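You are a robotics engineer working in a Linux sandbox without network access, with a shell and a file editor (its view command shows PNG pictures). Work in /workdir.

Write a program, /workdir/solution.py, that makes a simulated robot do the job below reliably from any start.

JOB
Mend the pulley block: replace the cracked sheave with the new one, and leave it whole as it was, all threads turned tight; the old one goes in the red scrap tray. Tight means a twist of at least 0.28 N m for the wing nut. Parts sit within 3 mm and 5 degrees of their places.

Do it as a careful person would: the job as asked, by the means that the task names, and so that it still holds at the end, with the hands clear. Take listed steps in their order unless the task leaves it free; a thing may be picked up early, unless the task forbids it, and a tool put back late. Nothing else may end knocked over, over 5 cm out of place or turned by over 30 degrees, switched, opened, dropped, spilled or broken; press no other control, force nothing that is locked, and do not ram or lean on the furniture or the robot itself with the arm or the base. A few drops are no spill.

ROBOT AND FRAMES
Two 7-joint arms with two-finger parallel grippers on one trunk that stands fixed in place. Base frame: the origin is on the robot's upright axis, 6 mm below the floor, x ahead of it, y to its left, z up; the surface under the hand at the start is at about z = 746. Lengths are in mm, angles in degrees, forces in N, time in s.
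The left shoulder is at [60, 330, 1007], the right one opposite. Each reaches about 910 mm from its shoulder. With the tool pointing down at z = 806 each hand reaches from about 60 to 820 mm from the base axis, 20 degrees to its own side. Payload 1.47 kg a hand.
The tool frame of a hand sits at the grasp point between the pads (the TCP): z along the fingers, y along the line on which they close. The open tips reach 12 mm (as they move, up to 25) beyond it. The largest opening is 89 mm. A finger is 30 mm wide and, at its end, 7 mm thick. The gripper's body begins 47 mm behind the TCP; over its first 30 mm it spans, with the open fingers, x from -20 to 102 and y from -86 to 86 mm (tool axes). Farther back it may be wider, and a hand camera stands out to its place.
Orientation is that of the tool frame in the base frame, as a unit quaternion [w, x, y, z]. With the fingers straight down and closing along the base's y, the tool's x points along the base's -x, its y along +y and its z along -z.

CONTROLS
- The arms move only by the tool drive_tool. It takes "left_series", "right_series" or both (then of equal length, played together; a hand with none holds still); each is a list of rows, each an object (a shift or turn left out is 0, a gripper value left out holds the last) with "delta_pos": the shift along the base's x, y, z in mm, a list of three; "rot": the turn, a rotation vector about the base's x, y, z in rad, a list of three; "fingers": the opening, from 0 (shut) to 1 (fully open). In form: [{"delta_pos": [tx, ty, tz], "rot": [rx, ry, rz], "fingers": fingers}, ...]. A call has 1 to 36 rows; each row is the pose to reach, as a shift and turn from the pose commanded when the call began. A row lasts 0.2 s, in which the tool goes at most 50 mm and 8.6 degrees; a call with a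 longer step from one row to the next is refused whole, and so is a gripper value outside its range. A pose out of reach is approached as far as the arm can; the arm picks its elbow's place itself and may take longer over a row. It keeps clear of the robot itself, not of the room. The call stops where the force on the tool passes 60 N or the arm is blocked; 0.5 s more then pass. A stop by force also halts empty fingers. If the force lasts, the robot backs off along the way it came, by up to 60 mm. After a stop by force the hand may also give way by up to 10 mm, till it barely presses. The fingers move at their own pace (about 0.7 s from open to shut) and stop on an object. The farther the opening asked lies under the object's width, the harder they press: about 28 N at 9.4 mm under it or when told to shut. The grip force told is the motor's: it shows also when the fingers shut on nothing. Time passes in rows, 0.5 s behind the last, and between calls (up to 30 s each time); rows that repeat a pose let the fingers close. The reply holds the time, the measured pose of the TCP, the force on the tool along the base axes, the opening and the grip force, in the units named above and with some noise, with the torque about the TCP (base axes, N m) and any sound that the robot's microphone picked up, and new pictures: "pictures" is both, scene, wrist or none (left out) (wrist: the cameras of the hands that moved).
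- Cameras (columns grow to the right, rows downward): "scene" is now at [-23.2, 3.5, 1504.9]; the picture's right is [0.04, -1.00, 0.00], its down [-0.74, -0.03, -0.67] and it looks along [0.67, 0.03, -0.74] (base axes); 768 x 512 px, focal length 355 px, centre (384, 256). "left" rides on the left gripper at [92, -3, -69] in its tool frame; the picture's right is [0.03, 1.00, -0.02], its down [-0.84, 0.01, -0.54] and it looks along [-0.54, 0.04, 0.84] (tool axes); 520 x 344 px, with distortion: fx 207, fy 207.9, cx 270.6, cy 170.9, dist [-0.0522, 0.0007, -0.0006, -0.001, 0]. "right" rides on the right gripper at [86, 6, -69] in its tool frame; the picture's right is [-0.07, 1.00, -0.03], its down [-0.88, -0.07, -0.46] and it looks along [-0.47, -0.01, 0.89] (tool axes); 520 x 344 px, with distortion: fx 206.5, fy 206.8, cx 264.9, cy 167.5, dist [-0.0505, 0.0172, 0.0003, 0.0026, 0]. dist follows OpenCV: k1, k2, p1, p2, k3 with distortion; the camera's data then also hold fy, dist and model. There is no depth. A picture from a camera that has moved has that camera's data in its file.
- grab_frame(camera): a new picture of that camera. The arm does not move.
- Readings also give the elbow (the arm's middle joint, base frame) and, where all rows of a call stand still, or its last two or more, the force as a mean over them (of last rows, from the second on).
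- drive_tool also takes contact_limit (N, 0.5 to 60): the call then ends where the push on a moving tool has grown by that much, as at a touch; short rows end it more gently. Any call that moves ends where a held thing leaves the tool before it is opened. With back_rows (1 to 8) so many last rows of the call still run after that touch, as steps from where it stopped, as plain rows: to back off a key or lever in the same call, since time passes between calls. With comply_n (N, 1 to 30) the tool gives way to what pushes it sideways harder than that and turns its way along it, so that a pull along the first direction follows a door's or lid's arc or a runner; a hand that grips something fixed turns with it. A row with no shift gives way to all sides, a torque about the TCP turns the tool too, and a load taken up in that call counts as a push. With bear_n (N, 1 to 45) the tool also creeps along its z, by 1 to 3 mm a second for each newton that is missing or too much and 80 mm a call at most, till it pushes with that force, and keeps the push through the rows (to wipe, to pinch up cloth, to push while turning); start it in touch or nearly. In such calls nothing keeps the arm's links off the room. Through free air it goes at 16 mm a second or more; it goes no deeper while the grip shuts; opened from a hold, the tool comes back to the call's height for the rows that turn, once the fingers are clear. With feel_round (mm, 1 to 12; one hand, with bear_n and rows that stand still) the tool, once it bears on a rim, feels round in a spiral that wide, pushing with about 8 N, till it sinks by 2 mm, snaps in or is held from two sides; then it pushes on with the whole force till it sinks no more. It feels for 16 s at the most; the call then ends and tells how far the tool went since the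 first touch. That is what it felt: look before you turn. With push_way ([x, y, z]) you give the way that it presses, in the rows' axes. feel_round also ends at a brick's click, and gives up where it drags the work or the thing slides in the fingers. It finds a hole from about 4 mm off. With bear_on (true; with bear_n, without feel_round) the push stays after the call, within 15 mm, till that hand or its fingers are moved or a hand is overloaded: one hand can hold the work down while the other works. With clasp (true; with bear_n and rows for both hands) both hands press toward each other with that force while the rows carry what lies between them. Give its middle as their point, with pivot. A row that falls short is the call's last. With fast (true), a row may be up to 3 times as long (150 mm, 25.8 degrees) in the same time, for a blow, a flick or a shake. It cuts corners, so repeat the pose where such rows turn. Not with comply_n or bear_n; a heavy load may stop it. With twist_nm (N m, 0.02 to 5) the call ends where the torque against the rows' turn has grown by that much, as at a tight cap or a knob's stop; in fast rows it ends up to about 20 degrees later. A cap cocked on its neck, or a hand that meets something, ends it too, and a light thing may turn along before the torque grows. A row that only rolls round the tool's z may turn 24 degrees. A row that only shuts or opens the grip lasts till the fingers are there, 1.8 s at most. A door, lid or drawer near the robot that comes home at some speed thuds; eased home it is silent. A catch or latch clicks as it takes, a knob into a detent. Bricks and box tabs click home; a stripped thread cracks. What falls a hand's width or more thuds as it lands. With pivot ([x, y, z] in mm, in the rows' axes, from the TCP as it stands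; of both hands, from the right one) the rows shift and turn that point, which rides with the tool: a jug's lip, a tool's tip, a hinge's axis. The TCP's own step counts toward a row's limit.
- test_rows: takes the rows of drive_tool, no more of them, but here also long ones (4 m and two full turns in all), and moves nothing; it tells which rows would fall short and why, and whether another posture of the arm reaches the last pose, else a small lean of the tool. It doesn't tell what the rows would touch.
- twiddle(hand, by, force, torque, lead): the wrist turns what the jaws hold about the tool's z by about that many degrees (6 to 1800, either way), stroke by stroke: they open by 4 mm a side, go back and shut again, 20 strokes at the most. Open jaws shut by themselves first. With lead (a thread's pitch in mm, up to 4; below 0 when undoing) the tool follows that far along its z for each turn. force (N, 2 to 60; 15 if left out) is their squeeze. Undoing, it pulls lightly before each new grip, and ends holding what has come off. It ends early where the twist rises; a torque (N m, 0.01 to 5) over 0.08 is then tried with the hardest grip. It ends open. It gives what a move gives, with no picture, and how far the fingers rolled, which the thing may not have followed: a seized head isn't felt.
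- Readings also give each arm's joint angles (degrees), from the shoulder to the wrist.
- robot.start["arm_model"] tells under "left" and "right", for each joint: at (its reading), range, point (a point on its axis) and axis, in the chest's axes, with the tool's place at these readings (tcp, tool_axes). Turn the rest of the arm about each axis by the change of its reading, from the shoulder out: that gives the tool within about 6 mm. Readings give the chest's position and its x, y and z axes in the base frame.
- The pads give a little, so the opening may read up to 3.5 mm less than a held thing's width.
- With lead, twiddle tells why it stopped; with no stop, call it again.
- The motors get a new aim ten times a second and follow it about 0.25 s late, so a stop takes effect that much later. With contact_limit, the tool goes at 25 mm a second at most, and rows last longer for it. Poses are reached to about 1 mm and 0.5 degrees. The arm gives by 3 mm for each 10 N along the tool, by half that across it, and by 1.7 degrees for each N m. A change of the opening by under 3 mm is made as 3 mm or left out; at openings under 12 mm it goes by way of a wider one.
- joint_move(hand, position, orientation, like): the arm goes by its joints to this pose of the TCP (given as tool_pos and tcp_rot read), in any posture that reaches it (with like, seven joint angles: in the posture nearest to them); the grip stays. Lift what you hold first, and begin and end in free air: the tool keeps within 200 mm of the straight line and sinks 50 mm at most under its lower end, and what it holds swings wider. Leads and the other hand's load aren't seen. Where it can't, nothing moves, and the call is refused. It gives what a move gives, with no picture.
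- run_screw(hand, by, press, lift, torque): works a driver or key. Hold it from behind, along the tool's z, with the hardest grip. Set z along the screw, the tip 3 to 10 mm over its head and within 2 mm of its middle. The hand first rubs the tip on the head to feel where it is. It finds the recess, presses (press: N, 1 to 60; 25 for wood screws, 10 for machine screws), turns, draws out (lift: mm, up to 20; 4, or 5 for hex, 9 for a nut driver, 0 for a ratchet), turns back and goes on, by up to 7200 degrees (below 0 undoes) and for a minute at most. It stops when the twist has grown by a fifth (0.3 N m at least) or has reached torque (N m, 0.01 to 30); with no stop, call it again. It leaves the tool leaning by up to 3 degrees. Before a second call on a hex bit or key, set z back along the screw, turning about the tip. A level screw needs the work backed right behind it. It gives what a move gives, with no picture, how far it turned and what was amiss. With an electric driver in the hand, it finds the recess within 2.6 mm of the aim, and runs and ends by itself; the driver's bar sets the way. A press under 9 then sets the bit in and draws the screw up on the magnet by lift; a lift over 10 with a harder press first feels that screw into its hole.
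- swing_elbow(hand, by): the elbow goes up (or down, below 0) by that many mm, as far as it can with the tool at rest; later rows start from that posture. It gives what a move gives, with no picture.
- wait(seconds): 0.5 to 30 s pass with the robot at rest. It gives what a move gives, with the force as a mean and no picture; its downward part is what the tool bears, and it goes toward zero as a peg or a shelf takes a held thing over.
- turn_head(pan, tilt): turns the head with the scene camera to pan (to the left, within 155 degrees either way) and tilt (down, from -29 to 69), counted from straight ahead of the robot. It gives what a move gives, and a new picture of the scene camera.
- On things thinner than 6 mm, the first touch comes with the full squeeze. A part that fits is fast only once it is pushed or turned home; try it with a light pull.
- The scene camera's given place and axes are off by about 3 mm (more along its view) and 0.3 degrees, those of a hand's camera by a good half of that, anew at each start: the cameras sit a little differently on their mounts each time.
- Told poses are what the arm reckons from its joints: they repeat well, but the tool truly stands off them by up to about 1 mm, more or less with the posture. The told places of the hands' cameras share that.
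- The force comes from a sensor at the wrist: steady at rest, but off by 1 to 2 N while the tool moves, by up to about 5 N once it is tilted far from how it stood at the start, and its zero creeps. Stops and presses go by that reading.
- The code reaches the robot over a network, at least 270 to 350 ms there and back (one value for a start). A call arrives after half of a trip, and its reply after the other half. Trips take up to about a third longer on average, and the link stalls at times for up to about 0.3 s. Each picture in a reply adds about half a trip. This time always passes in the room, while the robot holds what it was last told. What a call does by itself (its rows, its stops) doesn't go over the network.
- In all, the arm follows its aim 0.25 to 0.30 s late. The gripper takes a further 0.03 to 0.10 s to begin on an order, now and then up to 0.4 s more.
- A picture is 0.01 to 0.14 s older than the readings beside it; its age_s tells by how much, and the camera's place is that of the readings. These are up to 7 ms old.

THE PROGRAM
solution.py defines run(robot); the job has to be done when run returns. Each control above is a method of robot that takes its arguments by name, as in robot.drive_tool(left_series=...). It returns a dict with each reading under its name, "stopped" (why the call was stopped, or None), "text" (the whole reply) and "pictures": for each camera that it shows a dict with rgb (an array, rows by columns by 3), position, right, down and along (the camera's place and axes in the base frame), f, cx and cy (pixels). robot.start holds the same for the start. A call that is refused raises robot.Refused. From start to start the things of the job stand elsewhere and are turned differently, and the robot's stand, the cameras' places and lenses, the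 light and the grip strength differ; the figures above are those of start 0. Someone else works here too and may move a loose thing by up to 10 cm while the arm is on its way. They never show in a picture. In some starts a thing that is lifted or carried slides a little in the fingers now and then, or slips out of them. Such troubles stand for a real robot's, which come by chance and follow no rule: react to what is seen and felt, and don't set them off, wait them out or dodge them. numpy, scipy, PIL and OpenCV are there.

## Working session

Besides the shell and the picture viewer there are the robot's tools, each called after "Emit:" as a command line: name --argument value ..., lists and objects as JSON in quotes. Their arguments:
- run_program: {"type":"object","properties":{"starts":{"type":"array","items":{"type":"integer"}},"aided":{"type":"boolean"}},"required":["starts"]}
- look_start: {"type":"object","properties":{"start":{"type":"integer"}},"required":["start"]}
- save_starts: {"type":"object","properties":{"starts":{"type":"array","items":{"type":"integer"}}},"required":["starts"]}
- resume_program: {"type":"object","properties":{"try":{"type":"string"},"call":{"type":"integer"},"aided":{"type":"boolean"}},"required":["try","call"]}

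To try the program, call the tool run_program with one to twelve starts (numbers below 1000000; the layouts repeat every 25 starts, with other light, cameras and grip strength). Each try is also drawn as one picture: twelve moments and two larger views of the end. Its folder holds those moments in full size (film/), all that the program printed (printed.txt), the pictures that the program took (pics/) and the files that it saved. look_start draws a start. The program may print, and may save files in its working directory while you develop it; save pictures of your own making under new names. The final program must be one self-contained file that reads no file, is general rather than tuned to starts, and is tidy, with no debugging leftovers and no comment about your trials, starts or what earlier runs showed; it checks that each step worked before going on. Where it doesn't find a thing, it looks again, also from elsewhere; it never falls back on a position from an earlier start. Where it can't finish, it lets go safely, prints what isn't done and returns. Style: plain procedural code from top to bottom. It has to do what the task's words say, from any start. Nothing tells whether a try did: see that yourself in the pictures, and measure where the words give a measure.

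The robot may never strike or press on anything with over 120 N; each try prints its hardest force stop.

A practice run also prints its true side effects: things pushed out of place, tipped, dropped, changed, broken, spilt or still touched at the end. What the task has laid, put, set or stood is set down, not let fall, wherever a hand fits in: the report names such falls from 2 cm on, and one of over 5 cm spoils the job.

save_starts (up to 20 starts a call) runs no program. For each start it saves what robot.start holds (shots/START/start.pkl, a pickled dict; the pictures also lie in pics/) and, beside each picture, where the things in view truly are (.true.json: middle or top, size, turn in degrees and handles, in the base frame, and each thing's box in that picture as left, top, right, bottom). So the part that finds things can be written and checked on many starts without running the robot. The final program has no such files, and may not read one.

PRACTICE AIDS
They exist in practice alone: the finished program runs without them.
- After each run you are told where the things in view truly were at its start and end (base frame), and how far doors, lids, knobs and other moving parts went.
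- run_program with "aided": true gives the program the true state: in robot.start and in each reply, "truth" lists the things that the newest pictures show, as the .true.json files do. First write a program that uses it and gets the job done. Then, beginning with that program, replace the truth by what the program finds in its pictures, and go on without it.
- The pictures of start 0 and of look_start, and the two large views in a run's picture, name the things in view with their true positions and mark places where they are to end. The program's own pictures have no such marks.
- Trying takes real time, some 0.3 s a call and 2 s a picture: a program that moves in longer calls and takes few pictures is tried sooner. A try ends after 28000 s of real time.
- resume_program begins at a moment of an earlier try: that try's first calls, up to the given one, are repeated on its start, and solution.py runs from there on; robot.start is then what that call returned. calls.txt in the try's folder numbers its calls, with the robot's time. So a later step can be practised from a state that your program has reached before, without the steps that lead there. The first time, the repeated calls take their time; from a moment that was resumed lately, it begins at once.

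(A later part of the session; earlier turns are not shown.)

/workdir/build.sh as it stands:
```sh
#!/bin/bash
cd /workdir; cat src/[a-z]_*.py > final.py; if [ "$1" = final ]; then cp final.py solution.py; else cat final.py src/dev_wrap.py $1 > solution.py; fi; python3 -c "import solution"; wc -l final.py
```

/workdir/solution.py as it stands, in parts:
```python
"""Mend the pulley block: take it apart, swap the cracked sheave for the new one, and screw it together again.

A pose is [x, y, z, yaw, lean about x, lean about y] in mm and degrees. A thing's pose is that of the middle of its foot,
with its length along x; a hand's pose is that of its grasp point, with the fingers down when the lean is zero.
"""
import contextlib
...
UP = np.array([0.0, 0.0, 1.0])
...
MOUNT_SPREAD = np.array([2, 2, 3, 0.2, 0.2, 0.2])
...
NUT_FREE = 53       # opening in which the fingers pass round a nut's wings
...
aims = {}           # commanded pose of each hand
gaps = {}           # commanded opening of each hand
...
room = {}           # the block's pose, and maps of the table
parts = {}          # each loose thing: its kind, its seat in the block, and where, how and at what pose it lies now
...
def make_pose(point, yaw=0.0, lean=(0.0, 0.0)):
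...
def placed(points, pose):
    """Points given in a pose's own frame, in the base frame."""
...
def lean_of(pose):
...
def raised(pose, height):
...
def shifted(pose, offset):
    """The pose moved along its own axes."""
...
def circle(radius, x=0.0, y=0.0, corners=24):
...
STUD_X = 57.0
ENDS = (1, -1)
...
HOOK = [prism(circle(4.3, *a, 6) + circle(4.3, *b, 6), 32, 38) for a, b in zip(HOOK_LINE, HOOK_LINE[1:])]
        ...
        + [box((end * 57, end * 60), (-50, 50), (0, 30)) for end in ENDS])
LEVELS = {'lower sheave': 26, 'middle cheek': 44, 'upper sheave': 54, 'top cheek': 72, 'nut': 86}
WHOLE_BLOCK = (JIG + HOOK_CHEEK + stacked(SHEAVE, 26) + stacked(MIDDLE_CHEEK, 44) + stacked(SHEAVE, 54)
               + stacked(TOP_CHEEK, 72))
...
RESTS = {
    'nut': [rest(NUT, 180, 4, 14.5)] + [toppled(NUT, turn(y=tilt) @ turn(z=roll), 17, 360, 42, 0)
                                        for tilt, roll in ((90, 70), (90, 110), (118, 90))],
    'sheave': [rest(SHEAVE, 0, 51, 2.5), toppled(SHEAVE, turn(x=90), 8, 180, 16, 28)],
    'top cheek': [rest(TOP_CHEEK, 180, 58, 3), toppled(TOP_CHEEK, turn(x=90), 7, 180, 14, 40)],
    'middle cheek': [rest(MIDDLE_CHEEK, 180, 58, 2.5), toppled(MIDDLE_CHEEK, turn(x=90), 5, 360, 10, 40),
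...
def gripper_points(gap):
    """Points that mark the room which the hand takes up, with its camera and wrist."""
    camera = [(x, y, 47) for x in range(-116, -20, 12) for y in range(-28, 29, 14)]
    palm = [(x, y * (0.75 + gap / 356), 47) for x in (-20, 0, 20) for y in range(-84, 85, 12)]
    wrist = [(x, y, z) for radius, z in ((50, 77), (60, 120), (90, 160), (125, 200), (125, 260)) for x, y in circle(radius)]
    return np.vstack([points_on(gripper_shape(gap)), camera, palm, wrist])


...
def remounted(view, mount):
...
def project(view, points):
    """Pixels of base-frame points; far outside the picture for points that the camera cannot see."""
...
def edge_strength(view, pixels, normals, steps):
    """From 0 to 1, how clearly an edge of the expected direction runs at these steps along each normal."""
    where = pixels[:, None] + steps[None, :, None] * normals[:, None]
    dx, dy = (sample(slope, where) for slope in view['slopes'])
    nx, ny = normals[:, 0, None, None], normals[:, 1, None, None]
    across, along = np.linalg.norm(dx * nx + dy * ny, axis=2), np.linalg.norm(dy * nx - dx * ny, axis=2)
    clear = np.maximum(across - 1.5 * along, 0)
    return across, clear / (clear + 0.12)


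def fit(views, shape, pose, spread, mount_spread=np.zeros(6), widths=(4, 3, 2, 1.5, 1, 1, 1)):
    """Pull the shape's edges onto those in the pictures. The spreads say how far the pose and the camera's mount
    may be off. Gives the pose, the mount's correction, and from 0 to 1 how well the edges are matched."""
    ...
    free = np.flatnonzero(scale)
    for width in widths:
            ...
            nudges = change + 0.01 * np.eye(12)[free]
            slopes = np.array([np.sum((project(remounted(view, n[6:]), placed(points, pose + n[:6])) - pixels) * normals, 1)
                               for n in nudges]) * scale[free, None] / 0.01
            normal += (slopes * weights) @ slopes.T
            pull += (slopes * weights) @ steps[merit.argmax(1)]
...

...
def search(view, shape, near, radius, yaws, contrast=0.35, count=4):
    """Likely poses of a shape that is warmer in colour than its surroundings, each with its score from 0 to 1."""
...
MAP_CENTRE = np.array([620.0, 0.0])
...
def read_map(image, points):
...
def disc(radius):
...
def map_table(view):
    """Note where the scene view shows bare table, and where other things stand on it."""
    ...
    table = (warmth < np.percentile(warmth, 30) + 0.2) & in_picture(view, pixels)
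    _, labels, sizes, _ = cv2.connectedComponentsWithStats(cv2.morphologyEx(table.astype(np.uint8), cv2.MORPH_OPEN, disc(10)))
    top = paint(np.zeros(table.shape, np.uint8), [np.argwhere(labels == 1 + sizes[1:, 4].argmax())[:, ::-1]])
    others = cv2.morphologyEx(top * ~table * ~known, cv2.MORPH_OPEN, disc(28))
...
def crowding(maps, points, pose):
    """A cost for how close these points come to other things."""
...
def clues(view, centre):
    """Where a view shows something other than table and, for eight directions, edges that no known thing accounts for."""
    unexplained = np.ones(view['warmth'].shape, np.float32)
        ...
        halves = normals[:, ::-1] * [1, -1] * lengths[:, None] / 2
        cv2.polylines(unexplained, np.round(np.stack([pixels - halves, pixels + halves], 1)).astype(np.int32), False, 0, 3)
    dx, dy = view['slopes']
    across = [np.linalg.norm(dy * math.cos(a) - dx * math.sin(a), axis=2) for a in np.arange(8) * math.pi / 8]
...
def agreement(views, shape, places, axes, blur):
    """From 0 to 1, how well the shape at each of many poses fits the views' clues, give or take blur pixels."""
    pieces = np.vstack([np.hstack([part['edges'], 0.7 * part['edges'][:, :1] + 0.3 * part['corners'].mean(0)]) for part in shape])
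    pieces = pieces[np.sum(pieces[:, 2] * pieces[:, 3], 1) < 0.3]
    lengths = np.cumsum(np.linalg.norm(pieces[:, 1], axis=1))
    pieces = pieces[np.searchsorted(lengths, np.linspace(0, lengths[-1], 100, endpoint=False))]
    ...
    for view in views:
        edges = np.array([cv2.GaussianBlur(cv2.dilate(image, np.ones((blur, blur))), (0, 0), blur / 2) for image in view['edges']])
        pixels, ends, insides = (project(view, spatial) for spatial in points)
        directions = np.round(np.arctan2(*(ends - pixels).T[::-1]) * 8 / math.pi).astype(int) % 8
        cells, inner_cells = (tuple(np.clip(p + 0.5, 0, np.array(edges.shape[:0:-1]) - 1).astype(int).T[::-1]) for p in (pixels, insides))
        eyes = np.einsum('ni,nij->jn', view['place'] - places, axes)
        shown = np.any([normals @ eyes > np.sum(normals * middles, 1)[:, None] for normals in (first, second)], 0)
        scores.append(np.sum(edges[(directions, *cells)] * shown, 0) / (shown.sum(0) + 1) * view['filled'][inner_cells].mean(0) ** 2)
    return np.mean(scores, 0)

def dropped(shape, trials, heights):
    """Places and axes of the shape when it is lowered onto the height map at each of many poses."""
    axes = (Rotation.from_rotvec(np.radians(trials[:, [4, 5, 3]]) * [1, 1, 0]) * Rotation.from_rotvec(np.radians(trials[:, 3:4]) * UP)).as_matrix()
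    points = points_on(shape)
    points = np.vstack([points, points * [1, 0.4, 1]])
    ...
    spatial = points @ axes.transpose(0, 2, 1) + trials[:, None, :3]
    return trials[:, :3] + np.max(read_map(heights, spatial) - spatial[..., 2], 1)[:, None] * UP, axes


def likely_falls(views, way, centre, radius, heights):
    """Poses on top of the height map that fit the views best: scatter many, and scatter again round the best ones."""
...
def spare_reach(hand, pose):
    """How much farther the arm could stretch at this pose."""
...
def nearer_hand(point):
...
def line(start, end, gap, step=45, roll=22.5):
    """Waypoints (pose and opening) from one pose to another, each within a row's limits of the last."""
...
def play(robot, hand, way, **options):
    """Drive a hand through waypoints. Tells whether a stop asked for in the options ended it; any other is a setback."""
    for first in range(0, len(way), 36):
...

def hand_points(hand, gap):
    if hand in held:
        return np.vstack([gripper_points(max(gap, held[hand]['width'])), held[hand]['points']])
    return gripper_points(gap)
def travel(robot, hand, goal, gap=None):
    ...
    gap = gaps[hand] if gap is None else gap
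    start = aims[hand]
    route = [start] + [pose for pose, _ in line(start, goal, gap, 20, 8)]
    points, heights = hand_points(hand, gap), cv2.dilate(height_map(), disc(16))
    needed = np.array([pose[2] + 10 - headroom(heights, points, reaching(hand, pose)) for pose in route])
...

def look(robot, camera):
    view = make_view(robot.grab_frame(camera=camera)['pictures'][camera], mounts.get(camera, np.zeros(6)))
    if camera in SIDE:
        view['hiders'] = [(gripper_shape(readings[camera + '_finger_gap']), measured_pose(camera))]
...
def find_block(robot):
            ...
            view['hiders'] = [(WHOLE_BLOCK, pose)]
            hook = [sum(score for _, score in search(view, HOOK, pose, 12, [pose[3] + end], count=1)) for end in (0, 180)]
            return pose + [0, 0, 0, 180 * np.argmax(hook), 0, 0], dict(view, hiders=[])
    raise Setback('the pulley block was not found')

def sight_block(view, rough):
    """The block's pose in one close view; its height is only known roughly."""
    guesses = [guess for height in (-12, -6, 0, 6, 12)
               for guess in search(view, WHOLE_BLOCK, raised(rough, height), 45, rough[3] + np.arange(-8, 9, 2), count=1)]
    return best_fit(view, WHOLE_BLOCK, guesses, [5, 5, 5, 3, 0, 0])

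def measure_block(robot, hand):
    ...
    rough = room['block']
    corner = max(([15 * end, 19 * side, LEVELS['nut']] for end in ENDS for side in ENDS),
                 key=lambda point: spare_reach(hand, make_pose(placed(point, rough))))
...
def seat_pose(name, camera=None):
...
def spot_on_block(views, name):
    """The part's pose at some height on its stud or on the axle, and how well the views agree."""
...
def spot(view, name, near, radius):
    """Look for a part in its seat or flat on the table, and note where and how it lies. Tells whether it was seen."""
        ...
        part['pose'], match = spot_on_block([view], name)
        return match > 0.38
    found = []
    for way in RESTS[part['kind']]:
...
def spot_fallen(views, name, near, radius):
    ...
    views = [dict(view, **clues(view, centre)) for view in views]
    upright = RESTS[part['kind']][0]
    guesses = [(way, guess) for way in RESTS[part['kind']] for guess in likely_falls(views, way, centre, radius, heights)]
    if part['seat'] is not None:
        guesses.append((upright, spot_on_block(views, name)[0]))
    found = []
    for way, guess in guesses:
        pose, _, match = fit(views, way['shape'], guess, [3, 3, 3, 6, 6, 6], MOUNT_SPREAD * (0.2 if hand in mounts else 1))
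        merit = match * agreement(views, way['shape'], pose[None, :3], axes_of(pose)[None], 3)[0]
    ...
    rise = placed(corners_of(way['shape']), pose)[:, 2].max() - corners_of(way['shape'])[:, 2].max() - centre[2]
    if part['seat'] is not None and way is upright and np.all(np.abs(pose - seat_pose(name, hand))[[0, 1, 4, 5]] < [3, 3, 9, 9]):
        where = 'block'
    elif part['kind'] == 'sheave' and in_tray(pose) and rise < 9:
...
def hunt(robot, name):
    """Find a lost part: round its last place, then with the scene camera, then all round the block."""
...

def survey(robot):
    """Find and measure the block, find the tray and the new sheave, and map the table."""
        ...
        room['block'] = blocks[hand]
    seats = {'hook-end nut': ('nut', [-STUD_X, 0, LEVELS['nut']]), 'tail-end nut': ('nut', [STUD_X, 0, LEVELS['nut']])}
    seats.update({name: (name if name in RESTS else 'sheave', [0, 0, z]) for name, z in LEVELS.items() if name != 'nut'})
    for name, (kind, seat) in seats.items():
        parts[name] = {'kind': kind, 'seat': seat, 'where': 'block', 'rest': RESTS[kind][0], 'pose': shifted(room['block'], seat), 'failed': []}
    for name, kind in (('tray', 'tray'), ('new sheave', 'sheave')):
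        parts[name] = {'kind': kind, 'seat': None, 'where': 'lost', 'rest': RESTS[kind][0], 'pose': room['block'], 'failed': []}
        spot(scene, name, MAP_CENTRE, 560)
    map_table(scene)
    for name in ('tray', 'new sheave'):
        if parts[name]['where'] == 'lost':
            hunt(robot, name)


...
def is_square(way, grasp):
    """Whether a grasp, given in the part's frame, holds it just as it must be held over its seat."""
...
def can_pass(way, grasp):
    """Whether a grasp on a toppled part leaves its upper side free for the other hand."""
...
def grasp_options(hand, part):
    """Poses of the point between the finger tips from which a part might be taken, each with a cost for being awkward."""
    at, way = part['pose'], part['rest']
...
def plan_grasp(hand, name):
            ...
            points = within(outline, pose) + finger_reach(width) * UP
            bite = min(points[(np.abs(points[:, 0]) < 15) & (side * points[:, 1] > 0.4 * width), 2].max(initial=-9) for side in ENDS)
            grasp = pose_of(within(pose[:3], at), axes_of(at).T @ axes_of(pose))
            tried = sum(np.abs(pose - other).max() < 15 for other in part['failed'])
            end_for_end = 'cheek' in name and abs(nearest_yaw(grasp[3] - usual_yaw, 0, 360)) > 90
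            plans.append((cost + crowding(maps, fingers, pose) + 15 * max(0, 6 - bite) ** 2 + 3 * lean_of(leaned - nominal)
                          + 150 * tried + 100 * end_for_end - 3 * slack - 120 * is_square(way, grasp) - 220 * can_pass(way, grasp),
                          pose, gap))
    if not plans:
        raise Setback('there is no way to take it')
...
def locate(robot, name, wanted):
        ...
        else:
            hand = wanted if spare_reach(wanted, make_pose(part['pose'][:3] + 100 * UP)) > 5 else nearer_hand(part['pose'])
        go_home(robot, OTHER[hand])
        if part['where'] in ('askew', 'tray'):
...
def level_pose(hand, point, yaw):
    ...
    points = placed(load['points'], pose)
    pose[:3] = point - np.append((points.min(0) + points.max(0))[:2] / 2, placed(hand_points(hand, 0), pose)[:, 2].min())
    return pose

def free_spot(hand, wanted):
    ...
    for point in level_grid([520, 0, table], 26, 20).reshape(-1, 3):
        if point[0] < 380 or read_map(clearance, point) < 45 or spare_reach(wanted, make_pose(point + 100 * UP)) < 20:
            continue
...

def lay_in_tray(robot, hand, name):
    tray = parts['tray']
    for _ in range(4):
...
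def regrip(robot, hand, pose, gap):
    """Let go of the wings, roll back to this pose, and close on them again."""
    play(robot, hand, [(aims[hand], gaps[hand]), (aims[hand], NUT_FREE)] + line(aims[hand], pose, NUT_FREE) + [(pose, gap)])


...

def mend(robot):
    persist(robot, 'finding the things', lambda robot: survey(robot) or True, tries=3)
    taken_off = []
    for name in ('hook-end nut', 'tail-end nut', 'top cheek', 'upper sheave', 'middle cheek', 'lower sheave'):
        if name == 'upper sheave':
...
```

```bash
cd /workdir && cp -r src src_v3 && cat sub.py && python3 - <<'E'
import glob
def rep(a,b):
    hits=[f for f in glob.glob('src/[a-z]_*.py') if a in open(f).read()]
    assert len(hits)==1,(a,hits)
    s=open(hits[0]).read(); assert s.count(a)==1,a
    open(hits[0],'w').write(s.replace(a,b))
rep('''"""Mend the pulley block: take it apart, swap the cracked sheave for the new one, and screw it together again.

A pose is [x, y, z, yaw, lean about x, lean about y] in mm and degrees. A thing's pose is that of the middle of its foot,
with its length along x; a hand's pose is that of its grasp point, with the fingers down when the lean is zero.
"""''','''"""Mend the pulley block: take it apart, swap the cracked sheave for the new one, and screw it together again.

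A pose is [x, y, z, yaw, lean about x, lean about y] in mm and degrees. A thing's pose is that of the middle of its
foot, with its length along x; a hand's pose is that of its grasp point, with the fingers down when the lean is zero.
"""''')
rep('''    wrist = [(x, y, z) for radius, z in ((50, 77), (60, 120), (90, 160), (125, 200), (125, 260)) for x, y in circle(radius)]
''','''    rings = ((50, 77), (60, 120), (90, 160), (125, 200), (125, 260))
    wrist = [(x, y, z) for radius, z in rings for x, y in circle(radius)]
''')
rep('''            slopes = np.array([np.sum((project(remounted(view, n[6:]), placed(points, pose + n[:6])) - pixels) * normals, 1)
                               for n in nudges]) * scale[free, None] / 0.01
''','''            nudged = np.array([project(remounted(view, n[6:]), placed(points, pose + n[:6])) for n in nudges])
            slopes = np.sum((nudged - pixels) * normals, 2) * scale[free, None] / 0.01
''')
rep('''    """From 0 to 1, how clearly an edge of the expected direction runs at these steps along each normal."""''',
    '''    """At these steps along each normal: the picture's slope, and from 0 to 1 how clearly an edge runs across it."""''')
rep('''    _, labels, sizes, _ = cv2.connectedComponentsWithStats(cv2.morphologyEx(table.astype(np.uint8), cv2.MORPH_OPEN, disc(10)))
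''','''    patches = cv2.morphologyEx(table.astype(np.uint8), cv2.MORPH_OPEN, disc(10))
    _, labels, sizes, _ = cv2.connectedComponentsWithStats(patches)
''')
rep('''    """Where a view shows something other than table and, for eight directions, edges that no known thing accounts for."""''',
    '''    """Where a view shows something other than table and, in eight directions, edges that no known thing explains."""''')
rep('''        cv2.polylines(unexplained, np.round(np.stack([pixels - halves, pixels + halves], 1)).astype(np.int32), False, 0, 3)
''','''        strokes = np.round(np.stack([pixels - halves, pixels + halves], 1)).astype(np.int32)
        cv2.polylines(unexplained, strokes, False, 0, 3)
''')
rep('''    pieces = np.vstack([np.hstack([part['edges'], 0.7 * part['edges'][:, :1] + 0.3 * part['corners'].mean(0)]) for part in shape])
''','''    pieces = np.vstack([np.hstack([part['edges'], 0.7 * part['edges'][:, :1] + 0.3 * part['corners'].mean(0)])
                        for part in shape])
''')
rep('''        edges = np.array([cv2.GaussianBlur(cv2.dilate(image, np.ones((blur, blur))), (0, 0), blur / 2) for image in view['edges']])
''','''        edges = np.array([cv2.GaussianBlur(cv2.dilate(image, np.ones((blur, blur))), (0, 0), blur / 2)
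                          for image in view['edges']])
''')
rep('''        cells, inner_cells = (tuple(np.clip(p + 0.5, 0, np.array(edges.shape[:0:-1]) - 1).astype(int).T[::-1]) for p in (pixels, insides))
''','''        last = np.array(edges.shape[:0:-1]) - 1
        cells, inner_cells = (tuple(np.clip(p + 0.5, 0, last).astype(int).T[::-1]) for p in (pixels, insides))
''')
rep('''        scores.append(np.sum(edges[(directions, *cells)] * shown, 0) / (shown.sum(0) + 1) * view['filled'][inner_cells].mean(0) ** 2)
''','''        outlined = np.sum(edges[(directions, *cells)] * shown, 0) / (shown.sum(0) + 1)
        scores.append(outlined * view['filled'][inner_cells].mean(0) ** 2)
''')
rep('''    axes = (Rotation.from_rotvec(np.radians(trials[:, [4, 5, 3]]) * [1, 1, 0]) * Rotation.from_rotvec(np.radians(trials[:, 3:4]) * UP)).as_matrix()
''','''    angles = np.radians(trials[:, [4, 5, 3]])
    axes = (Rotation.from_rotvec(angles * [1, 1, 0]) * Rotation.from_rotvec(angles * UP)).as_matrix()
''')
rep('''    return trials
''','''    return trials

''')
rep('''    """Drive a hand through waypoints. Tells whether a stop asked for in the options ended it; any other is a setback."""''',
    '''    """Drive a hand through waypoints. Tells whether a stop set in the options ended it; any other is a setback."""''')
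rep('''            hook = [sum(score for _, score in search(view, HOOK, pose, 12, [pose[3] + end], count=1)) for end in (0, 180)]
''','''            hook = [sum(score for _, score in search(view, HOOK, pose, 12, [pose[3] + end], count=1))
                    for end in (0, 180)]
''')
rep('''    guesses = [guess for height in (-12, -6, 0, 6, 12)
               for guess in search(view, WHOLE_BLOCK, raised(rough, height), 45, rough[3] + np.arange(-8, 9, 2), count=1)]
''','''    yaws = rough[3] + np.arange(-8, 9, 2)
    guesses = [guess for height in (-12, -6, 0, 6, 12)
               for guess in search(view, WHOLE_BLOCK, raised(rough, height), 45, yaws, count=1)]
''')
rep('''        return match > 0.38
''','''        return match > (0.31 if part['kind'] == 'nut' else 0.38)
''')
rep('''    upright = RESTS[part['kind']][0]
    guesses = [(way, guess) for way in RESTS[part['kind']] for guess in likely_falls(views, way, centre, radius, heights)]
    if part['seat'] is not None:
        guesses.append((upright, spot_on_block(views, name)[0]))
''','''    ways, mount_spread = RESTS[part['kind']], MOUNT_SPREAD * (0.2 if hand in mounts else 1)
    guesses = [(way, guess) for way in ways for guess in likely_falls(views, way, centre, radius, heights)]
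    if part['seat'] is not None:
        guesses.append((ways[0], spot_on_block(views, name)[0]))
''')
rep('''guess, [3, 3, 3, 6, 6, 6], MOUNT_SPREAD * (0.2 if hand in mounts else 1))''','''guess, [3, 3, 3, 6, 6, 6], mount_spread)''')
rep('''    if part['seat'] is not None and way is upright and np.all(np.abs(pose - seat_pose(name, hand))[[0, 1, 4, 5]] < [3, 3, 9, 9]):
''','''    over_seat = part['seat'] is not None and np.all(np.abs(pose - seat_pose(name, hand))[[0, 1, 4, 5]] < [3, 3, 9, 9])
    if over_seat and way is ways[0]:
''')
rep('''    seats = {'hook-end nut': ('nut', [-STUD_X, 0, LEVELS['nut']]), 'tail-end nut': ('nut', [STUD_X, 0, LEVELS['nut']])}
    seats.update({name: (name if name in RESTS else 'sheave', [0, 0, z]) for name, z in LEVELS.items() if name != 'nut'})
    for name, (kind, seat) in seats.items():
        parts[name] = {'kind': kind, 'seat': seat, 'where': 'block', 'rest': RESTS[kind][0], 'pose': shifted(room['block'], seat), 'failed': []}
    for name, kind in (('tray', 'tray'), ('new sheave', 'sheave')):
        parts[name] = {'kind': kind, 'seat': None, 'where': 'lost', 'rest': RESTS[kind][0], 'pose': room['block'], 'failed': []}
        spot(scene, name, MAP_CENTRE, 560)
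    map_table(scene)
    for name in ('tray', 'new sheave'):
        if parts[name]['where'] == 'lost':
            hunt(robot, name)
''','''    for name, (kind, seat) in SEATS.items():
        parts[name] = new_part(kind, seat, 'block', shifted(room['block'], seat))
    for name, kind in (('tray', 'tray'), ('new sheave', 'sheave')):
        parts[name] = new_part(kind, None, 'lost', room['block'])
        spot(scene, name, MAP_CENTRE, 560)
    map_table(scene)
    for name in ('tray', 'new sheave'):
        if parts[name]['where'] == 'lost':
            hunt(robot, name)
    return True
''')
rep('''def survey(robot):''','''def new_part(kind, seat, where, pose):
    return {'kind': kind, 'seat': seat, 'where': where, 'rest': RESTS[kind][0], 'pose': pose, 'failed': []}


def survey(robot):''')
rep('''LEVELS = {'lower sheave': 26, 'middle cheek': 44, 'upper sheave': 54, 'top cheek': 72, 'nut': 86}
''','''BLOCK_TOP = 86
SEATS = {   # the kind and the place of each part of the block, in the order in which they come off
    'hook-end nut': ('nut', [-STUD_X, 0, BLOCK_TOP]),
    'tail-end nut': ('nut', [STUD_X, 0, BLOCK_TOP]),
    'top cheek': ('top cheek', [0, 0, 72]),
    'upper sheave': ('sheave', [0, 0, 54]),
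    'middle cheek': ('middle cheek', [0, 0, 44]),
    'lower sheave': ('sheave', [0, 0, 26]),
}
''')
rep('''19 * side, LEVELS['nut']]''','''19 * side, BLOCK_TOP]''')
rep('''lambda robot: survey(robot) or True''','''survey''')
rep('''    for name in ('hook-end nut', 'tail-end nut', 'top cheek', 'upper sheave', 'middle cheek', 'lower sheave'):''','''    for name in SEATS:''')
rep('''    """Poses of the point between the finger tips from which a part might be taken, each with a cost for being awkward."""''',
    '''    """Poses of the point between the finger tips for taking a part, each with a cost for being awkward."""''')
rep('''            bite = min(points[(np.abs(points[:, 0]) < 15) & (side * points[:, 1] > 0.4 * width), 2].max(initial=-9) for side in ENDS)
''','''            points = points[np.abs(points[:, 0]) < 15]
            bite = min(points[side * points[:, 1] > 0.4 * width, 2].max(initial=-9) for side in ENDS)
''')
rep('''            plans.append((cost + crowding(maps, fingers, pose) + 15 * max(0, 6 - bite) ** 2 + 3 * lean_of(leaned - nominal)
                          + 150 * tried + 100 * end_for_end - 3 * slack - 120 * is_square(way, grasp) - 220 * can_pass(way, grasp),
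                          pose, gap))
''','''            risk = crowding(maps, fingers, pose) + 15 * max(0, 6 - bite) ** 2 + 150 * tried - 3 * slack
            gain = 120 * is_square(way, grasp) + 220 * can_pass(way, grasp) - 100 * end_for_end
            plans.append((cost + 3 * lean_of(leaned - nominal) + risk - gain, pose, gap))
''')
rep('''            hand = wanted if spare_reach(wanted, make_pose(part['pose'][:3] + 100 * UP)) > 5 else nearer_hand(part['pose'])
''','''            in_reach = spare_reach(wanted, make_pose(part['pose'][:3] + 100 * UP)) > 5
            hand = wanted if in_reach else nearer_hand(part['pose'])
''')
rep('''        if point[0] < 380 or read_map(clearance, point) < 45 or spare_reach(wanted, make_pose(point + 100 * UP)) < 20:''',
    '''        if point[0] < 380 or read_map(clearance, point) < 45 or spare_reach(wanted, make_pose(point + 100 * UP)) < 20:''')
rep('''    pose[:3] = point - np.append((points.min(0) + points.max(0))[:2] / 2, placed(hand_points(hand, 0), pose)[:, 2].min())
''','''    lowest = placed(hand_points(hand, 0), pose)[:, 2].min()
    pose[:3] = point - np.append((points.min(0) + points.max(0))[:2] / 2, lowest)
''')
rep('''    play(robot, hand, [(aims[hand], gaps[hand]), (aims[hand], NUT_FREE)] + line(aims[hand], pose, NUT_FREE) + [(pose, gap)])
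''','''    start = aims[hand]
    play(robot, hand, [(start, gaps[hand]), (start, NUT_FREE)] + line(start, pose, NUT_FREE) + [(pose, gap)])
''')
rep('''def lay_in_tray(robot, hand, name):
''','''def lay_in_tray(robot, hand):
    """See where the tray stands now, and set the held sheave down in it."""
''')
rep('''        lay_in_tray(robot, hand, name)''','''        lay_in_tray(robot, hand)''')
E
./build.sh final; awk 'length>120{print FNR": "length}' solution.py; grep -n LEVELS solution.py; grep -n -B3 -A2 "^# ---.* arms" solution.py; grep -n "#" solution.py | grep -v "# ---"; grep -n "open(\|pickle\|truth" solution.py
```

```text
def sub(f,a,b):
    f='/workdir/src/'+f if '/' not in f else f
    s=open(f).read(); assert s.count(a)==1,(f,a,s.count(a)); open(f,'w').write(s.replace(a,b))
def between(f,a,b,new):
    f='/workdir/src/'+f; s=open(f).read(); i=s.index(a); j=s.index(b,i) if b else len(s); open(f,'w').write(s[:i]+new+s[j:])
1452 final.py
531-    return trials
532-
533-
534:# ---------------------------------------------------------------- arms
535-
536-def measured_pose(hand):
22:OPEN = 89           # widest opening of the fingers
23:NUT_FREE = 53       # opening in which the fingers pass round a nut's wings
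24:NUT_SLOT = 8        # opening that drives the wings but leaves them some play
26:TIGHT = 0.5         # N m; the job asks for 0.28 at least
27:ABOVE_STUDS = 105   # height over the table at which a part is clear of the studs
28:ABOVE_PARTS = 35    # and clear of what lies on the table
30:readings = {}       # the robot's newest readings
31:aims = {}           # commanded pose of each hand
32:gaps = {}           # commanded opening of each hand
33:held = {}           # what a hand holds: its name, the hand's pose on it, and its points in the hand's frame
34:mounts = {}         # correction of each measured hand camera
35:blocks = {}         # the block's pose as each of these hands has measured it
36:room = {}           # the block's pose, and maps of the table
37:parts = {}          # each loose thing: its kind, its seat in the block, and where, how and at what pose it lies now
175:SEATS = {   # the kind and the place of each part of the block, in the order in which they come off
```

```bash
cd /workdir && python3 - <<'E'
import glob
def rep(a,b):
    hits=[f for f in glob.glob('src/[a-z]_*.py') if a in open(f).read()]
    assert len(hits)==1,(a,hits)
    s=open(hits[0]).read(); assert s.count(a)==1,a
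    open(hits[0],'w').write(s.replace(a,b))
rep('''def mend(robot):
''','''def mend(robot):
    """Take parts off down to the cracked sheave, scrap it, and build the block up again with the new one."""
''')
rep('''def look(robot, camera):
''','''def look(robot, camera):
    """A new view, with a note of what the hand and its load hide in it."""
''')
rep('''def hand_points(hand, gap):
''','''def hand_points(hand, gap):
    """Points that mark the room which the hand and its load take up."""
''')
E
./build.sh final; md5sum solution.py
```

```text
1455 final.py
ff058087aa576731a47a13c1cfa89cd9  solution.py
```

Emit:
run_program --starts '[211,212,213,214,215,216,217,218,219,220,221,222]'

```text
start 211: the program ran to its end; ended at 1133 s after 408 calls; force stops 0; side effects: none; picture: runs/024_start211/film.png
truly, at the start (base frame, mm): new sheave middle [584.0, 12.0, 746.0], turned -72.0 degrees; middle cheek middle [703.0, 128.0, 796.0], turned -82.0 degrees; sheave middle [703.0, 128.0, 800.0], turned -82.0 degrees; top cheek middle [703.0, 128.0, 817.0], turned -82.0 degrees; wing nut middle [695.0, 185.0, 836.0], turned -82.0 degrees; wing nut middle [711.0, 72.0, 836.0], turned -82.0 degrees; cracked sheave middle [703.0, 128.0, 772.0], turned -82.0 degrees; red scrap tray inside top [791.0, 438.0, 742.0], turned -96.0 degrees; red scrap tray middle [791.0, 438.0, 753.0], turned -96.0 degrees; hook cheek middle [698.0, 166.0, 793.0], turned -82.0 degrees
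truly, at the end (base frame, mm): new sheave middle [703.0, 128.0, 772.0], turned -65.0 degrees; middle cheek middle [703.0, 127.0, 796.0], turned -82.0 degrees; sheave middle [703.0, 128.0, 800.0], turned -80.0 degrees; top cheek middle [702.0, 128.0, 817.0], turned -82.0 degrees; wing nut middle [696.0, 185.0, 836.0], turned 24.0 degrees; wing nut middle [711.0, 72.0, 836.0], turned -167.0 degrees; cracked sheave middle [795.0, 437.0, 750.0], turned -4.0 degrees; red scrap tray inside top [791.0, 438.0, 742.0], turned -96.0 degrees; red scrap tray middle [791.0, 438.0, 753.0], turned -96.0 degrees
middle cheek to the table: it slipped out of the fingers
middle cheek to the block: it slipped out of the fingers
middle cheek to the block: it slipped out of the fingers
middle cheek to the block: it slipped out of the fingers
The block is mended, its nuts are tight at 0.53 and 0.58 N m, and the cracked sheave is in the scrap tray.

start 212: the program ran to its end; ended at 1082 s after 388 calls; force stops 0; side effects: none; picture: runs/024_start212/film.png
truly, at the start (base frame, mm): new sheave middle [641.0, -318.0, 757.0], turned 176.0 degrees; middle cheek middle [681.0, 26.0, 807.0], turned -86.0 degrees; sheave middle [681.0, 26.0, 811.0], turned -86.0 degrees; top cheek middle [681.0, 26.0, 828.0], turned -86.0 degrees; wing nut middle [677.0, 83.0, 847.0], turned -86.0 degrees; wing nut middle [685.0, -31.0, 847.0], turned -86.0 degrees; cracked sheave middle [681.0, 26.0, 783.0], turned -86.0 degrees; red scrap tray inside top [858.0, 265.0, 753.0], turned -105.0 degrees; hook cheek middle [678.0, 65.0, 804.0], turned -86.0 degrees
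truly, at the end (base frame, mm): new sheave middle [681.0, 26.0, 783.0], turned 179.0 degrees; middle cheek middle [682.0, 27.0, 807.0], turned -87.0 degrees; sheave middle [681.0, 27.0, 811.0], turned -82.0 degrees; top cheek middle [682.0, 27.0, 828.0], turned -87.0 degrees; wing nut middle [678.0, 84.0, 847.0], turned -167.0 degrees; wing nut middle [684.0, -30.0, 847.0], turned 108.0 degrees; cracked sheave middle [856.0, 265.0, 761.0], turned -5.0 degrees; red scrap tray inside top [858.0, 265.0, 753.0], turned -105.0 degrees
top cheek to the block: it slipped out of the fingers
The block is mended, its nuts are tight at 0.53 and 0.51 N m, and the cracked sheave is in the scrap tray.

start 213: the program ran to its end; ended at 922 s after 340 calls; force stops 0; side effects: none; picture: runs/024_start213/film.png
truly, at the start (base frame, mm): new sheave middle [647.0, -246.0, 751.0], turned 152.0 degrees; middle cheek middle [708.0, 73.0, 801.0], turned -84.0 degrees; sheave middle [708.0, 73.0, 805.0], turned -84.0 degrees; top cheek middle [708.0, 73.0, 822.0], turned -84.0 degrees; wing nut middle [701.0, 130.0, 841.0], turned -84.0 degrees; wing nut middle [714.0, 17.0, 841.0], turned -84.0 degrees; cracked sheave middle [708.0, 73.0, 777.0], turned -84.0 degrees; red scrap tray inside top [615.0, 318.0, 747.0], turned -79.0 degrees; hook cheek middle [704.0, 111.0, 798.0], turned -84.0 degrees; red scrap tray middle [615.0, 318.0, 758.0], turned -79.0 degrees
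truly, at the end (base frame, mm): new sheave middle [709.0, 73.0, 777.0], turned 154.0 degrees; middle cheek middle [708.0, 73.0, 801.0], turned -85.0 degrees; sheave middle [709.0, 73.0, 805.0], turned -82.0 degrees; top cheek middle [708.0, 73.0, 822.0], turned -85.0 degrees; wing nut middle [702.0, 130.0, 841.0], turned -163.0 degrees; wing nut middle [714.0, 16.0, 841.0], turned -169.0 degrees; cracked sheave middle [616.0, 319.0, 755.0], turned 7.0 degrees; red scrap tray inside top [615.0, 318.0, 747.0], turned -79.0 degrees; red scrap tray middle [615.0, 318.0, 758.0], turned -79.0 degrees
The block is mended, its nuts are tight at 0.55 and 0.52 N m, and the cracked sheave is in the scrap tray.

start 214: the program ran to its end; ended at 1002 s after 350 calls; force stops 0; side effects: none; picture: runs/024_start214/film.png
truly, at the start (base frame, mm): new sheave middle [598.0, -283.0, 756.0], turned -143.0 degrees; middle cheek middle [666.0, -11.0, 806.0], turned -88.0 degrees; sheave middle [666.0, -11.0, 810.0], turned -88.0 degrees; top cheek middle [666.0, -11.0, 827.0], turned -88.0 degrees; wing nut middle [664.0, 46.0, 846.0], turned -88.0 degrees; wing nut middle [668.0, -68.0, 846.0], turned -88.0 degrees; cracked sheave middle [666.0, -11.0, 782.0], turned -88.0 degrees; red scrap tray inside top [779.0, 293.0, 752.0], turned -82.0 degrees; hook cheek middle [665.0, 27.0, 803.0], turned -88.0 degrees
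truly, at the end (base frame, mm): new sheave middle [666.0, -11.0, 782.0], turned -143.0 degrees; middle cheek middle [666.0, -11.0, 806.0], turned -89.0 degrees; sheave middle [666.0, -12.0, 810.0], turned -88.0 degrees; top cheek middle [666.0, -12.0, 827.0], turned -89.0 degrees; wing nut middle [665.0, 45.0, 846.0], turned -173.0 degrees; wing nut middle [667.0, -69.0, 846.0], turned -83.0 degrees; cracked sheave middle [784.0, 294.0, 760.0], turned 5.0 degrees; red scrap tray inside top [779.0, 293.0, 752.0], turned -82.0 degrees; red scrap tray middle [779.0, 293.0, 763.0], turned -82.0 degrees
The block is mended, its nuts are tight at 0.59 and 0.58 N m, and the cracked sheave is in the scrap tray.

start 215: the program ran to its end; ended at 934 s after 343 calls; force stops 0; side effects: none; picture: runs/024_start215/film.png
truly, at the start (base frame, mm): new sheave middle [564.0, -277.0, 752.0], turned 19.0 degrees; middle cheek middle [677.0, -63.0, 802.0], turned -90.0 degrees; sheave middle [677.0, -63.0, 806.0], turned -90.0 degrees; top cheek middle [677.0, -63.0, 823.0], turned -90.0 degrees; wing nut middle [678.0, -6.0, 842.0], turned -90.0 degrees; wing nut middle [677.0, -120.0, 842.0], turned -90.0 degrees; cracked sheave middle [677.0, -63.0, 778.0], turned -90.0 degrees; red scrap tray inside top [716.0, 183.0, 748.0], turned -76.0 degrees; hook cheek middle [678.0, -25.0, 799.0], turned -90.0 degrees; red scrap tray middle [716.0, 183.0, 759.0], turned -76.0 degrees
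truly, at the end (base frame, mm): new sheave middle [677.0, -63.0, 778.0], turned 19.0 degrees; middle cheek middle [677.0, -63.0, 802.0], turned -90.0 degrees; sheave middle [678.0, -64.0, 806.0], turned -90.0 degrees; top cheek middle [677.0, -63.0, 823.0], turned -90.0 degrees; wing nut middle [677.0, -7.0, 842.0], turned -76.0 degrees; wing nut middle [677.0, -121.0, 842.0], turned 102.0 degrees; cracked sheave middle [713.0, 178.0, 756.0], turned 15.0 degrees; red scrap tray inside top [716.0, 183.0, 748.0], turned -76.0 degrees
The block is mended, its nuts are tight at 0.59 and 0.51 N m, and the cracked sheave is in the scrap tray.

start 216: the program ran to its end; ended at 924 s after 343 calls; force stops 0; side effects: none; picture: runs/024_start216/film.png
truly, at the start (base frame, mm): new sheave middle [568.0, -270.0, 747.0], turned 105.0 degrees; middle cheek middle [718.0, -184.0, 797.0], turned -104.0 degrees; sheave middle [718.0, -184.0, 801.0], turned -104.0 degrees; top cheek middle [718.0, -184.0, 818.0], turned -104.0 degrees; wing nut middle [732.0, -128.0, 837.0], turned -104.0 degrees; wing nut middle [704.0, -239.0, 837.0], turned -104.0 degrees; cracked sheave middle [718.0, -184.0, 773.0], turned -104.0 degrees; red scrap tray inside top [756.0, 113.0, 743.0], turned -119.0 degrees; red scrap tray middle [756.0, 113.0, 754.0], turned -119.0 degrees; hook cheek middle [728.0, -146.0, 794.0], turned -104.0 degrees
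truly, at the end (base frame, mm): new sheave middle [718.0, -183.0, 773.0], turned 53.0 degrees; middle cheek middle [718.0, -183.0, 797.0], turned -105.0 degrees; sheave middle [718.0, -183.0, 801.0], turned -149.0 degrees; top cheek middle [719.0, -183.0, 818.0], turned -105.0 degrees; wing nut middle [733.0, -128.0, 837.0], turned 92.0 degrees; wing nut middle [704.0, -238.0, 837.0], turned 89.0 degrees; cracked sheave middle [757.0, 115.0, 751.0], turned -43.0 degrees; red scrap tray inside top [756.0, 113.0, 743.0], turned -119.0 degrees
The block is mended, its nuts are tight at 0.51 and 0.51 N m, and the cracked sheave is in the scrap tray.

start 217: the program ran to its end; ended at 1303 s after 455 calls; force stops 0; side effects: none; picture: runs/024_start217/film.png
truly, at the start (base frame, mm): new sheave middle [680.0, -244.0, 757.0], turned 17.0 degrees; middle cheek middle [678.0, -56.0, 807.0], turned -89.0 degrees; sheave middle [678.0, -56.0, 811.0], turned -89.0 degrees; top cheek middle [678.0, -56.0, 828.0], turned -89.0 degrees; wing nut middle [677.0, 1.0, 847.0], turned -89.0 degrees; wing nut middle [680.0, -113.0, 847.0], turned -89.0 degrees; cracked sheave middle [678.0, -56.0, 783.0], turned -89.0 degrees; red scrap tray inside top [700.0, 239.0, 753.0], turned -63.0 degrees; hook cheek middle [677.0, -17.0, 804.0], turned -89.0 degrees
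truly, at the end (base frame, mm): new sheave middle [679.0, -55.0, 783.0], turned 48.0 degrees; middle cheek middle [679.0, -55.0, 807.0], turned -89.0 degrees; sheave middle [679.0, -55.0, 811.0], turned -88.0 degrees; top cheek middle [679.0, -55.0, 828.0], turned -89.0 degrees; wing nut middle [678.0, 2.0, 847.0], turned 10.0 degrees; wing nut middle [679.0, -112.0, 847.0], turned 102.0 degrees; cracked sheave middle [700.0, 239.0, 761.0], turned -149.0 degrees; red scrap tray inside top [700.0, 239.0, 753.0], turned -63.0 degrees; red scrap tray middle [700.0, 239.0, 764.0], turned -63.0 degrees
The block is mended, its nuts are tight at 0.51 and 0.50 N m, and the cracked sheave is in the scrap tray.

start 218: the program ran to its end; ended at 921 s after 339 calls; force stops 0; side effects: none; picture: runs/024_start218/film.png
truly, at the start (base frame, mm): new sheave middle [544.0, -174.0, 745.0], turned -89.0 degrees; middle cheek middle [721.0, -166.0, 795.0], turned -83.0 degrees; sheave middle [721.0, -166.0, 799.0], turned -83.0 degrees; top cheek middle [721.0, -166.0, 816.0], turned -83.0 degrees; wing nut middle [715.0, -109.0, 835.0], turned -83.0 degrees; wing nut middle [728.0, -222.0, 835.0], turned -83.0 degrees; cracked sheave middle [721.0, -166.0, 771.0], turned -83.0 degrees; red scrap tray inside top [619.0, 140.0, 741.0], turned -91.0 degrees; red scrap tray middle [619.0, 140.0, 752.0], turned -91.0 degrees; hook cheek middle [717.0, -128.0, 792.0], turned -83.0 degrees
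truly, at the end (base frame, mm): new sheave middle [722.0, -166.0, 771.0], turned -84.0 degrees; middle cheek middle [721.0, -166.0, 795.0], turned -84.0 degrees; sheave middle [721.0, -166.0, 799.0], turned -78.0 degrees; top cheek middle [721.0, -167.0, 816.0], turned -84.0 degrees; wing nut middle [715.0, -110.0, 835.0], turned 94.0 degrees; wing nut middle [727.0, -223.0, 835.0], turned 90.0 degrees; cracked sheave middle [619.0, 140.0, 749.0], turned 5.0 degrees; red scrap tray inside top [619.0, 140.0, 741.0], turned -91.0 degrees
The block is mended, its nuts are tight at 0.57 and 0.55 N m, and the cracked sheave is in the scrap tray.

start 219: the program ran to its end; ended at 42 s after 14 calls; force stops 0; side effects: none; picture: runs/024_start219/film.png
truly, at the start (base frame, mm): new sheave middle [664.0, -341.0, 744.0], turned 146.0 degrees; middle cheek middle [649.0, -1.0, 794.0], turned -90.0 degrees; sheave middle [649.0, -1.0, 798.0], turned -90.0 degrees; top cheek middle [649.0, -1.0, 815.0], turned -90.0 degrees; wing nut middle [648.0, 56.0, 834.0], turned -90.0 degrees; wing nut middle [649.0, -58.0, 834.0], turned -90.0 degrees; cracked sheave middle [649.0, -1.0, 770.0], turned -90.0 degrees; red scrap tray inside top [688.0, 341.0, 740.0], turned -88.0 degrees; hook cheek middle [649.0, 37.0, 791.0], turned -90.0 degrees; red scrap tray middle [688.0, 341.0, 751.0], turned -88.0 degrees
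truly, at the end (base frame, mm): new sheave middle [664.0, -341.0, 744.0], turned 146.0 degrees; middle cheek middle [649.0, -1.0, 794.0], turned -90.0 degrees; sheave middle [649.0, -1.0, 798.0], turned -90.0 degrees; top cheek middle [649.0, -1.0, 815.0], turned -90.0 degrees; wing nut middle [648.0, 56.0, 834.0], turned -90.0 degrees; wing nut middle [649.0, -58.0, 834.0], turned -90.0 degrees; cracked sheave middle [649.0, -1.0, 770.0], turned -90.0 degrees; red scrap tray inside top [688.0, 341.0, 740.0], turned -88.0 degrees; red scrap tray middle [688.0, 341.0, 751.0], turned -88.0 degrees
finding the things: the pulley block was not found
finding the things: the pulley block was not found
finding the things: the pulley block was not found
The block is not mended; gave up on: finding the things.

start 220: the program ran to its end; ended at 939 s after 341 calls; force stops 0; side effects: none; picture: runs/024_start220/film.png
truly, at the start (base frame, mm): new sheave middle [727.0, -275.0, 744.0], turned -175.0 degrees; middle cheek middle [649.0, -93.0, 794.0], turned -88.0 degrees; sheave middle [649.0, -93.0, 798.0], turned -88.0 degrees; top cheek middle [649.0, -93.0, 815.0], turned -88.0 degrees; wing nut middle [648.0, -36.0, 834.0], turned -88.0 degrees; wing nut middle [651.0, -150.0, 834.0], turned -88.0 degrees; cracked sheave middle [649.0, -93.0, 770.0], turned -88.0 degrees; red scrap tray inside top [669.0, 203.0, 740.0], turned -107.0 degrees; hook cheek middle [648.0, -54.0, 791.0], turned -88.0 degrees; red scrap tray middle [669.0, 203.0, 751.0], turned -107.0 degrees
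truly, at the end (base frame, mm): new sheave middle [649.0, -93.0, 770.0], turned -175.0 degrees; middle cheek middle [650.0, -94.0, 794.0], turned -89.0 degrees; sheave middle [650.0, -93.0, 798.0], turned -88.0 degrees; top cheek middle [649.0, -93.0, 815.0], turned -89.0 degrees; wing nut middle [648.0, -36.0, 834.0], turned 101.0 degrees; wing nut middle [650.0, -150.0, 834.0], turned 99.0 degrees; cracked sheave middle [668.0, 206.0, 748.0], turned -53.0 degrees; red scrap tray inside top [669.0, 203.0, 740.0], turned -107.0 degrees; red scrap tray middle [669.0, 203.0, 751.0], turned -107.0 degrees
The block is mended, its nuts are tight at 0.61 and 0.51 N m, and the cracked sheave is in the scrap tray.

start 221: the program ran to its end; ended at 1019 s after 355 calls; force stops 0; side effects: none; picture: runs/024_start221/film.png
truly, at the start (base frame, mm): new sheave middle [657.0, -204.0, 748.0], turned 179.0 degrees; middle cheek middle [701.0, -31.0, 798.0], turned -98.0 degrees; sheave middle [701.0, -31.0, 802.0], turned -98.0 degrees; top cheek middle [701.0, -31.0, 819.0], turned -98.0 degrees; wing nut middle [709.0, 26.0, 838.0], turned -98.0 degrees; wing nut middle [692.0, -87.0, 838.0], turned -98.0 degrees; cracked sheave middle [701.0, -31.0, 774.0], turned -98.0 degrees; red scrap tray inside top [725.0, 230.0, 744.0], turned -111.0 degrees; hook cheek middle [706.0, 7.0, 795.0], turned -98.0 degrees
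truly, at the end (base frame, mm): new sheave middle [701.0, -30.0, 774.0], turned 160.0 degrees; middle cheek middle [701.0, -29.0, 798.0], turned -100.0 degrees; sheave middle [701.0, -30.0, 802.0], turned -107.0 degrees; top cheek middle [701.0, -30.0, 819.0], turned -99.0 degrees; wing nut middle [710.0, 26.0, 838.0], turned -168.0 degrees; wing nut middle [692.0, -86.0, 838.0], turned 104.0 degrees; cracked sheave middle [727.0, 235.0, 752.0], turned -24.0 degrees; red scrap tray inside top [725.0, 230.0, 744.0], turned -111.0 degrees; red scrap tray middle [725.0, 230.0, 755.0], turned -111.0 degrees
lower sheave to the tray: it slipped out of the fingers
The block is mended, its nuts are tight at 0.50 and 0.50 N m, and the cracked sheave is in the scrap tray.

start 222: the program ran to its end; ended at 904 s after 324 calls; force stops 0; side effects: none; picture: runs/024_start222/film.png
truly, at the start (base frame, mm): new sheave middle [551.0, -122.0, 744.0], turned 102.0 degrees; middle cheek middle [635.0, 67.0, 794.0], turned -90.0 degrees; sheave middle [635.0, 67.0, 798.0], turned -90.0 degrees; top cheek middle [635.0, 67.0, 815.0], turned -90.0 degrees; wing nut middle [635.0, 124.0, 834.0], turned -90.0 degrees; wing nut middle [635.0, 10.0, 834.0], turned -90.0 degrees; cracked sheave middle [635.0, 67.0, 770.0], turned -90.0 degrees; red scrap tray inside top [840.0, 287.0, 740.0], turned -100.0 degrees; hook cheek middle [635.0, 106.0, 791.0], turned -90.0 degrees
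truly, at the end (base frame, mm): new sheave middle [635.0, 67.0, 770.0], turned 102.0 degrees; middle cheek middle [635.0, 66.0, 794.0], turned -91.0 degrees; sheave middle [635.0, 67.0, 798.0], turned -91.0 degrees; top cheek middle [635.0, 67.0, 815.0], turned -90.0 degrees; wing nut middle [636.0, 124.0, 834.0], turned -163.0 degrees; wing nut middle [634.0, 10.0, 834.0], turned -180.0 degrees; cracked sheave middle [841.0, 288.0, 748.0], turned -5.0 degrees; red scrap tray inside top [840.0, 287.0, 740.0], turned -100.0 degrees
The block is mended, its nuts are tight at 0.51 and 0.60 N m, and the cracked sheave is in the scrap tray.
```

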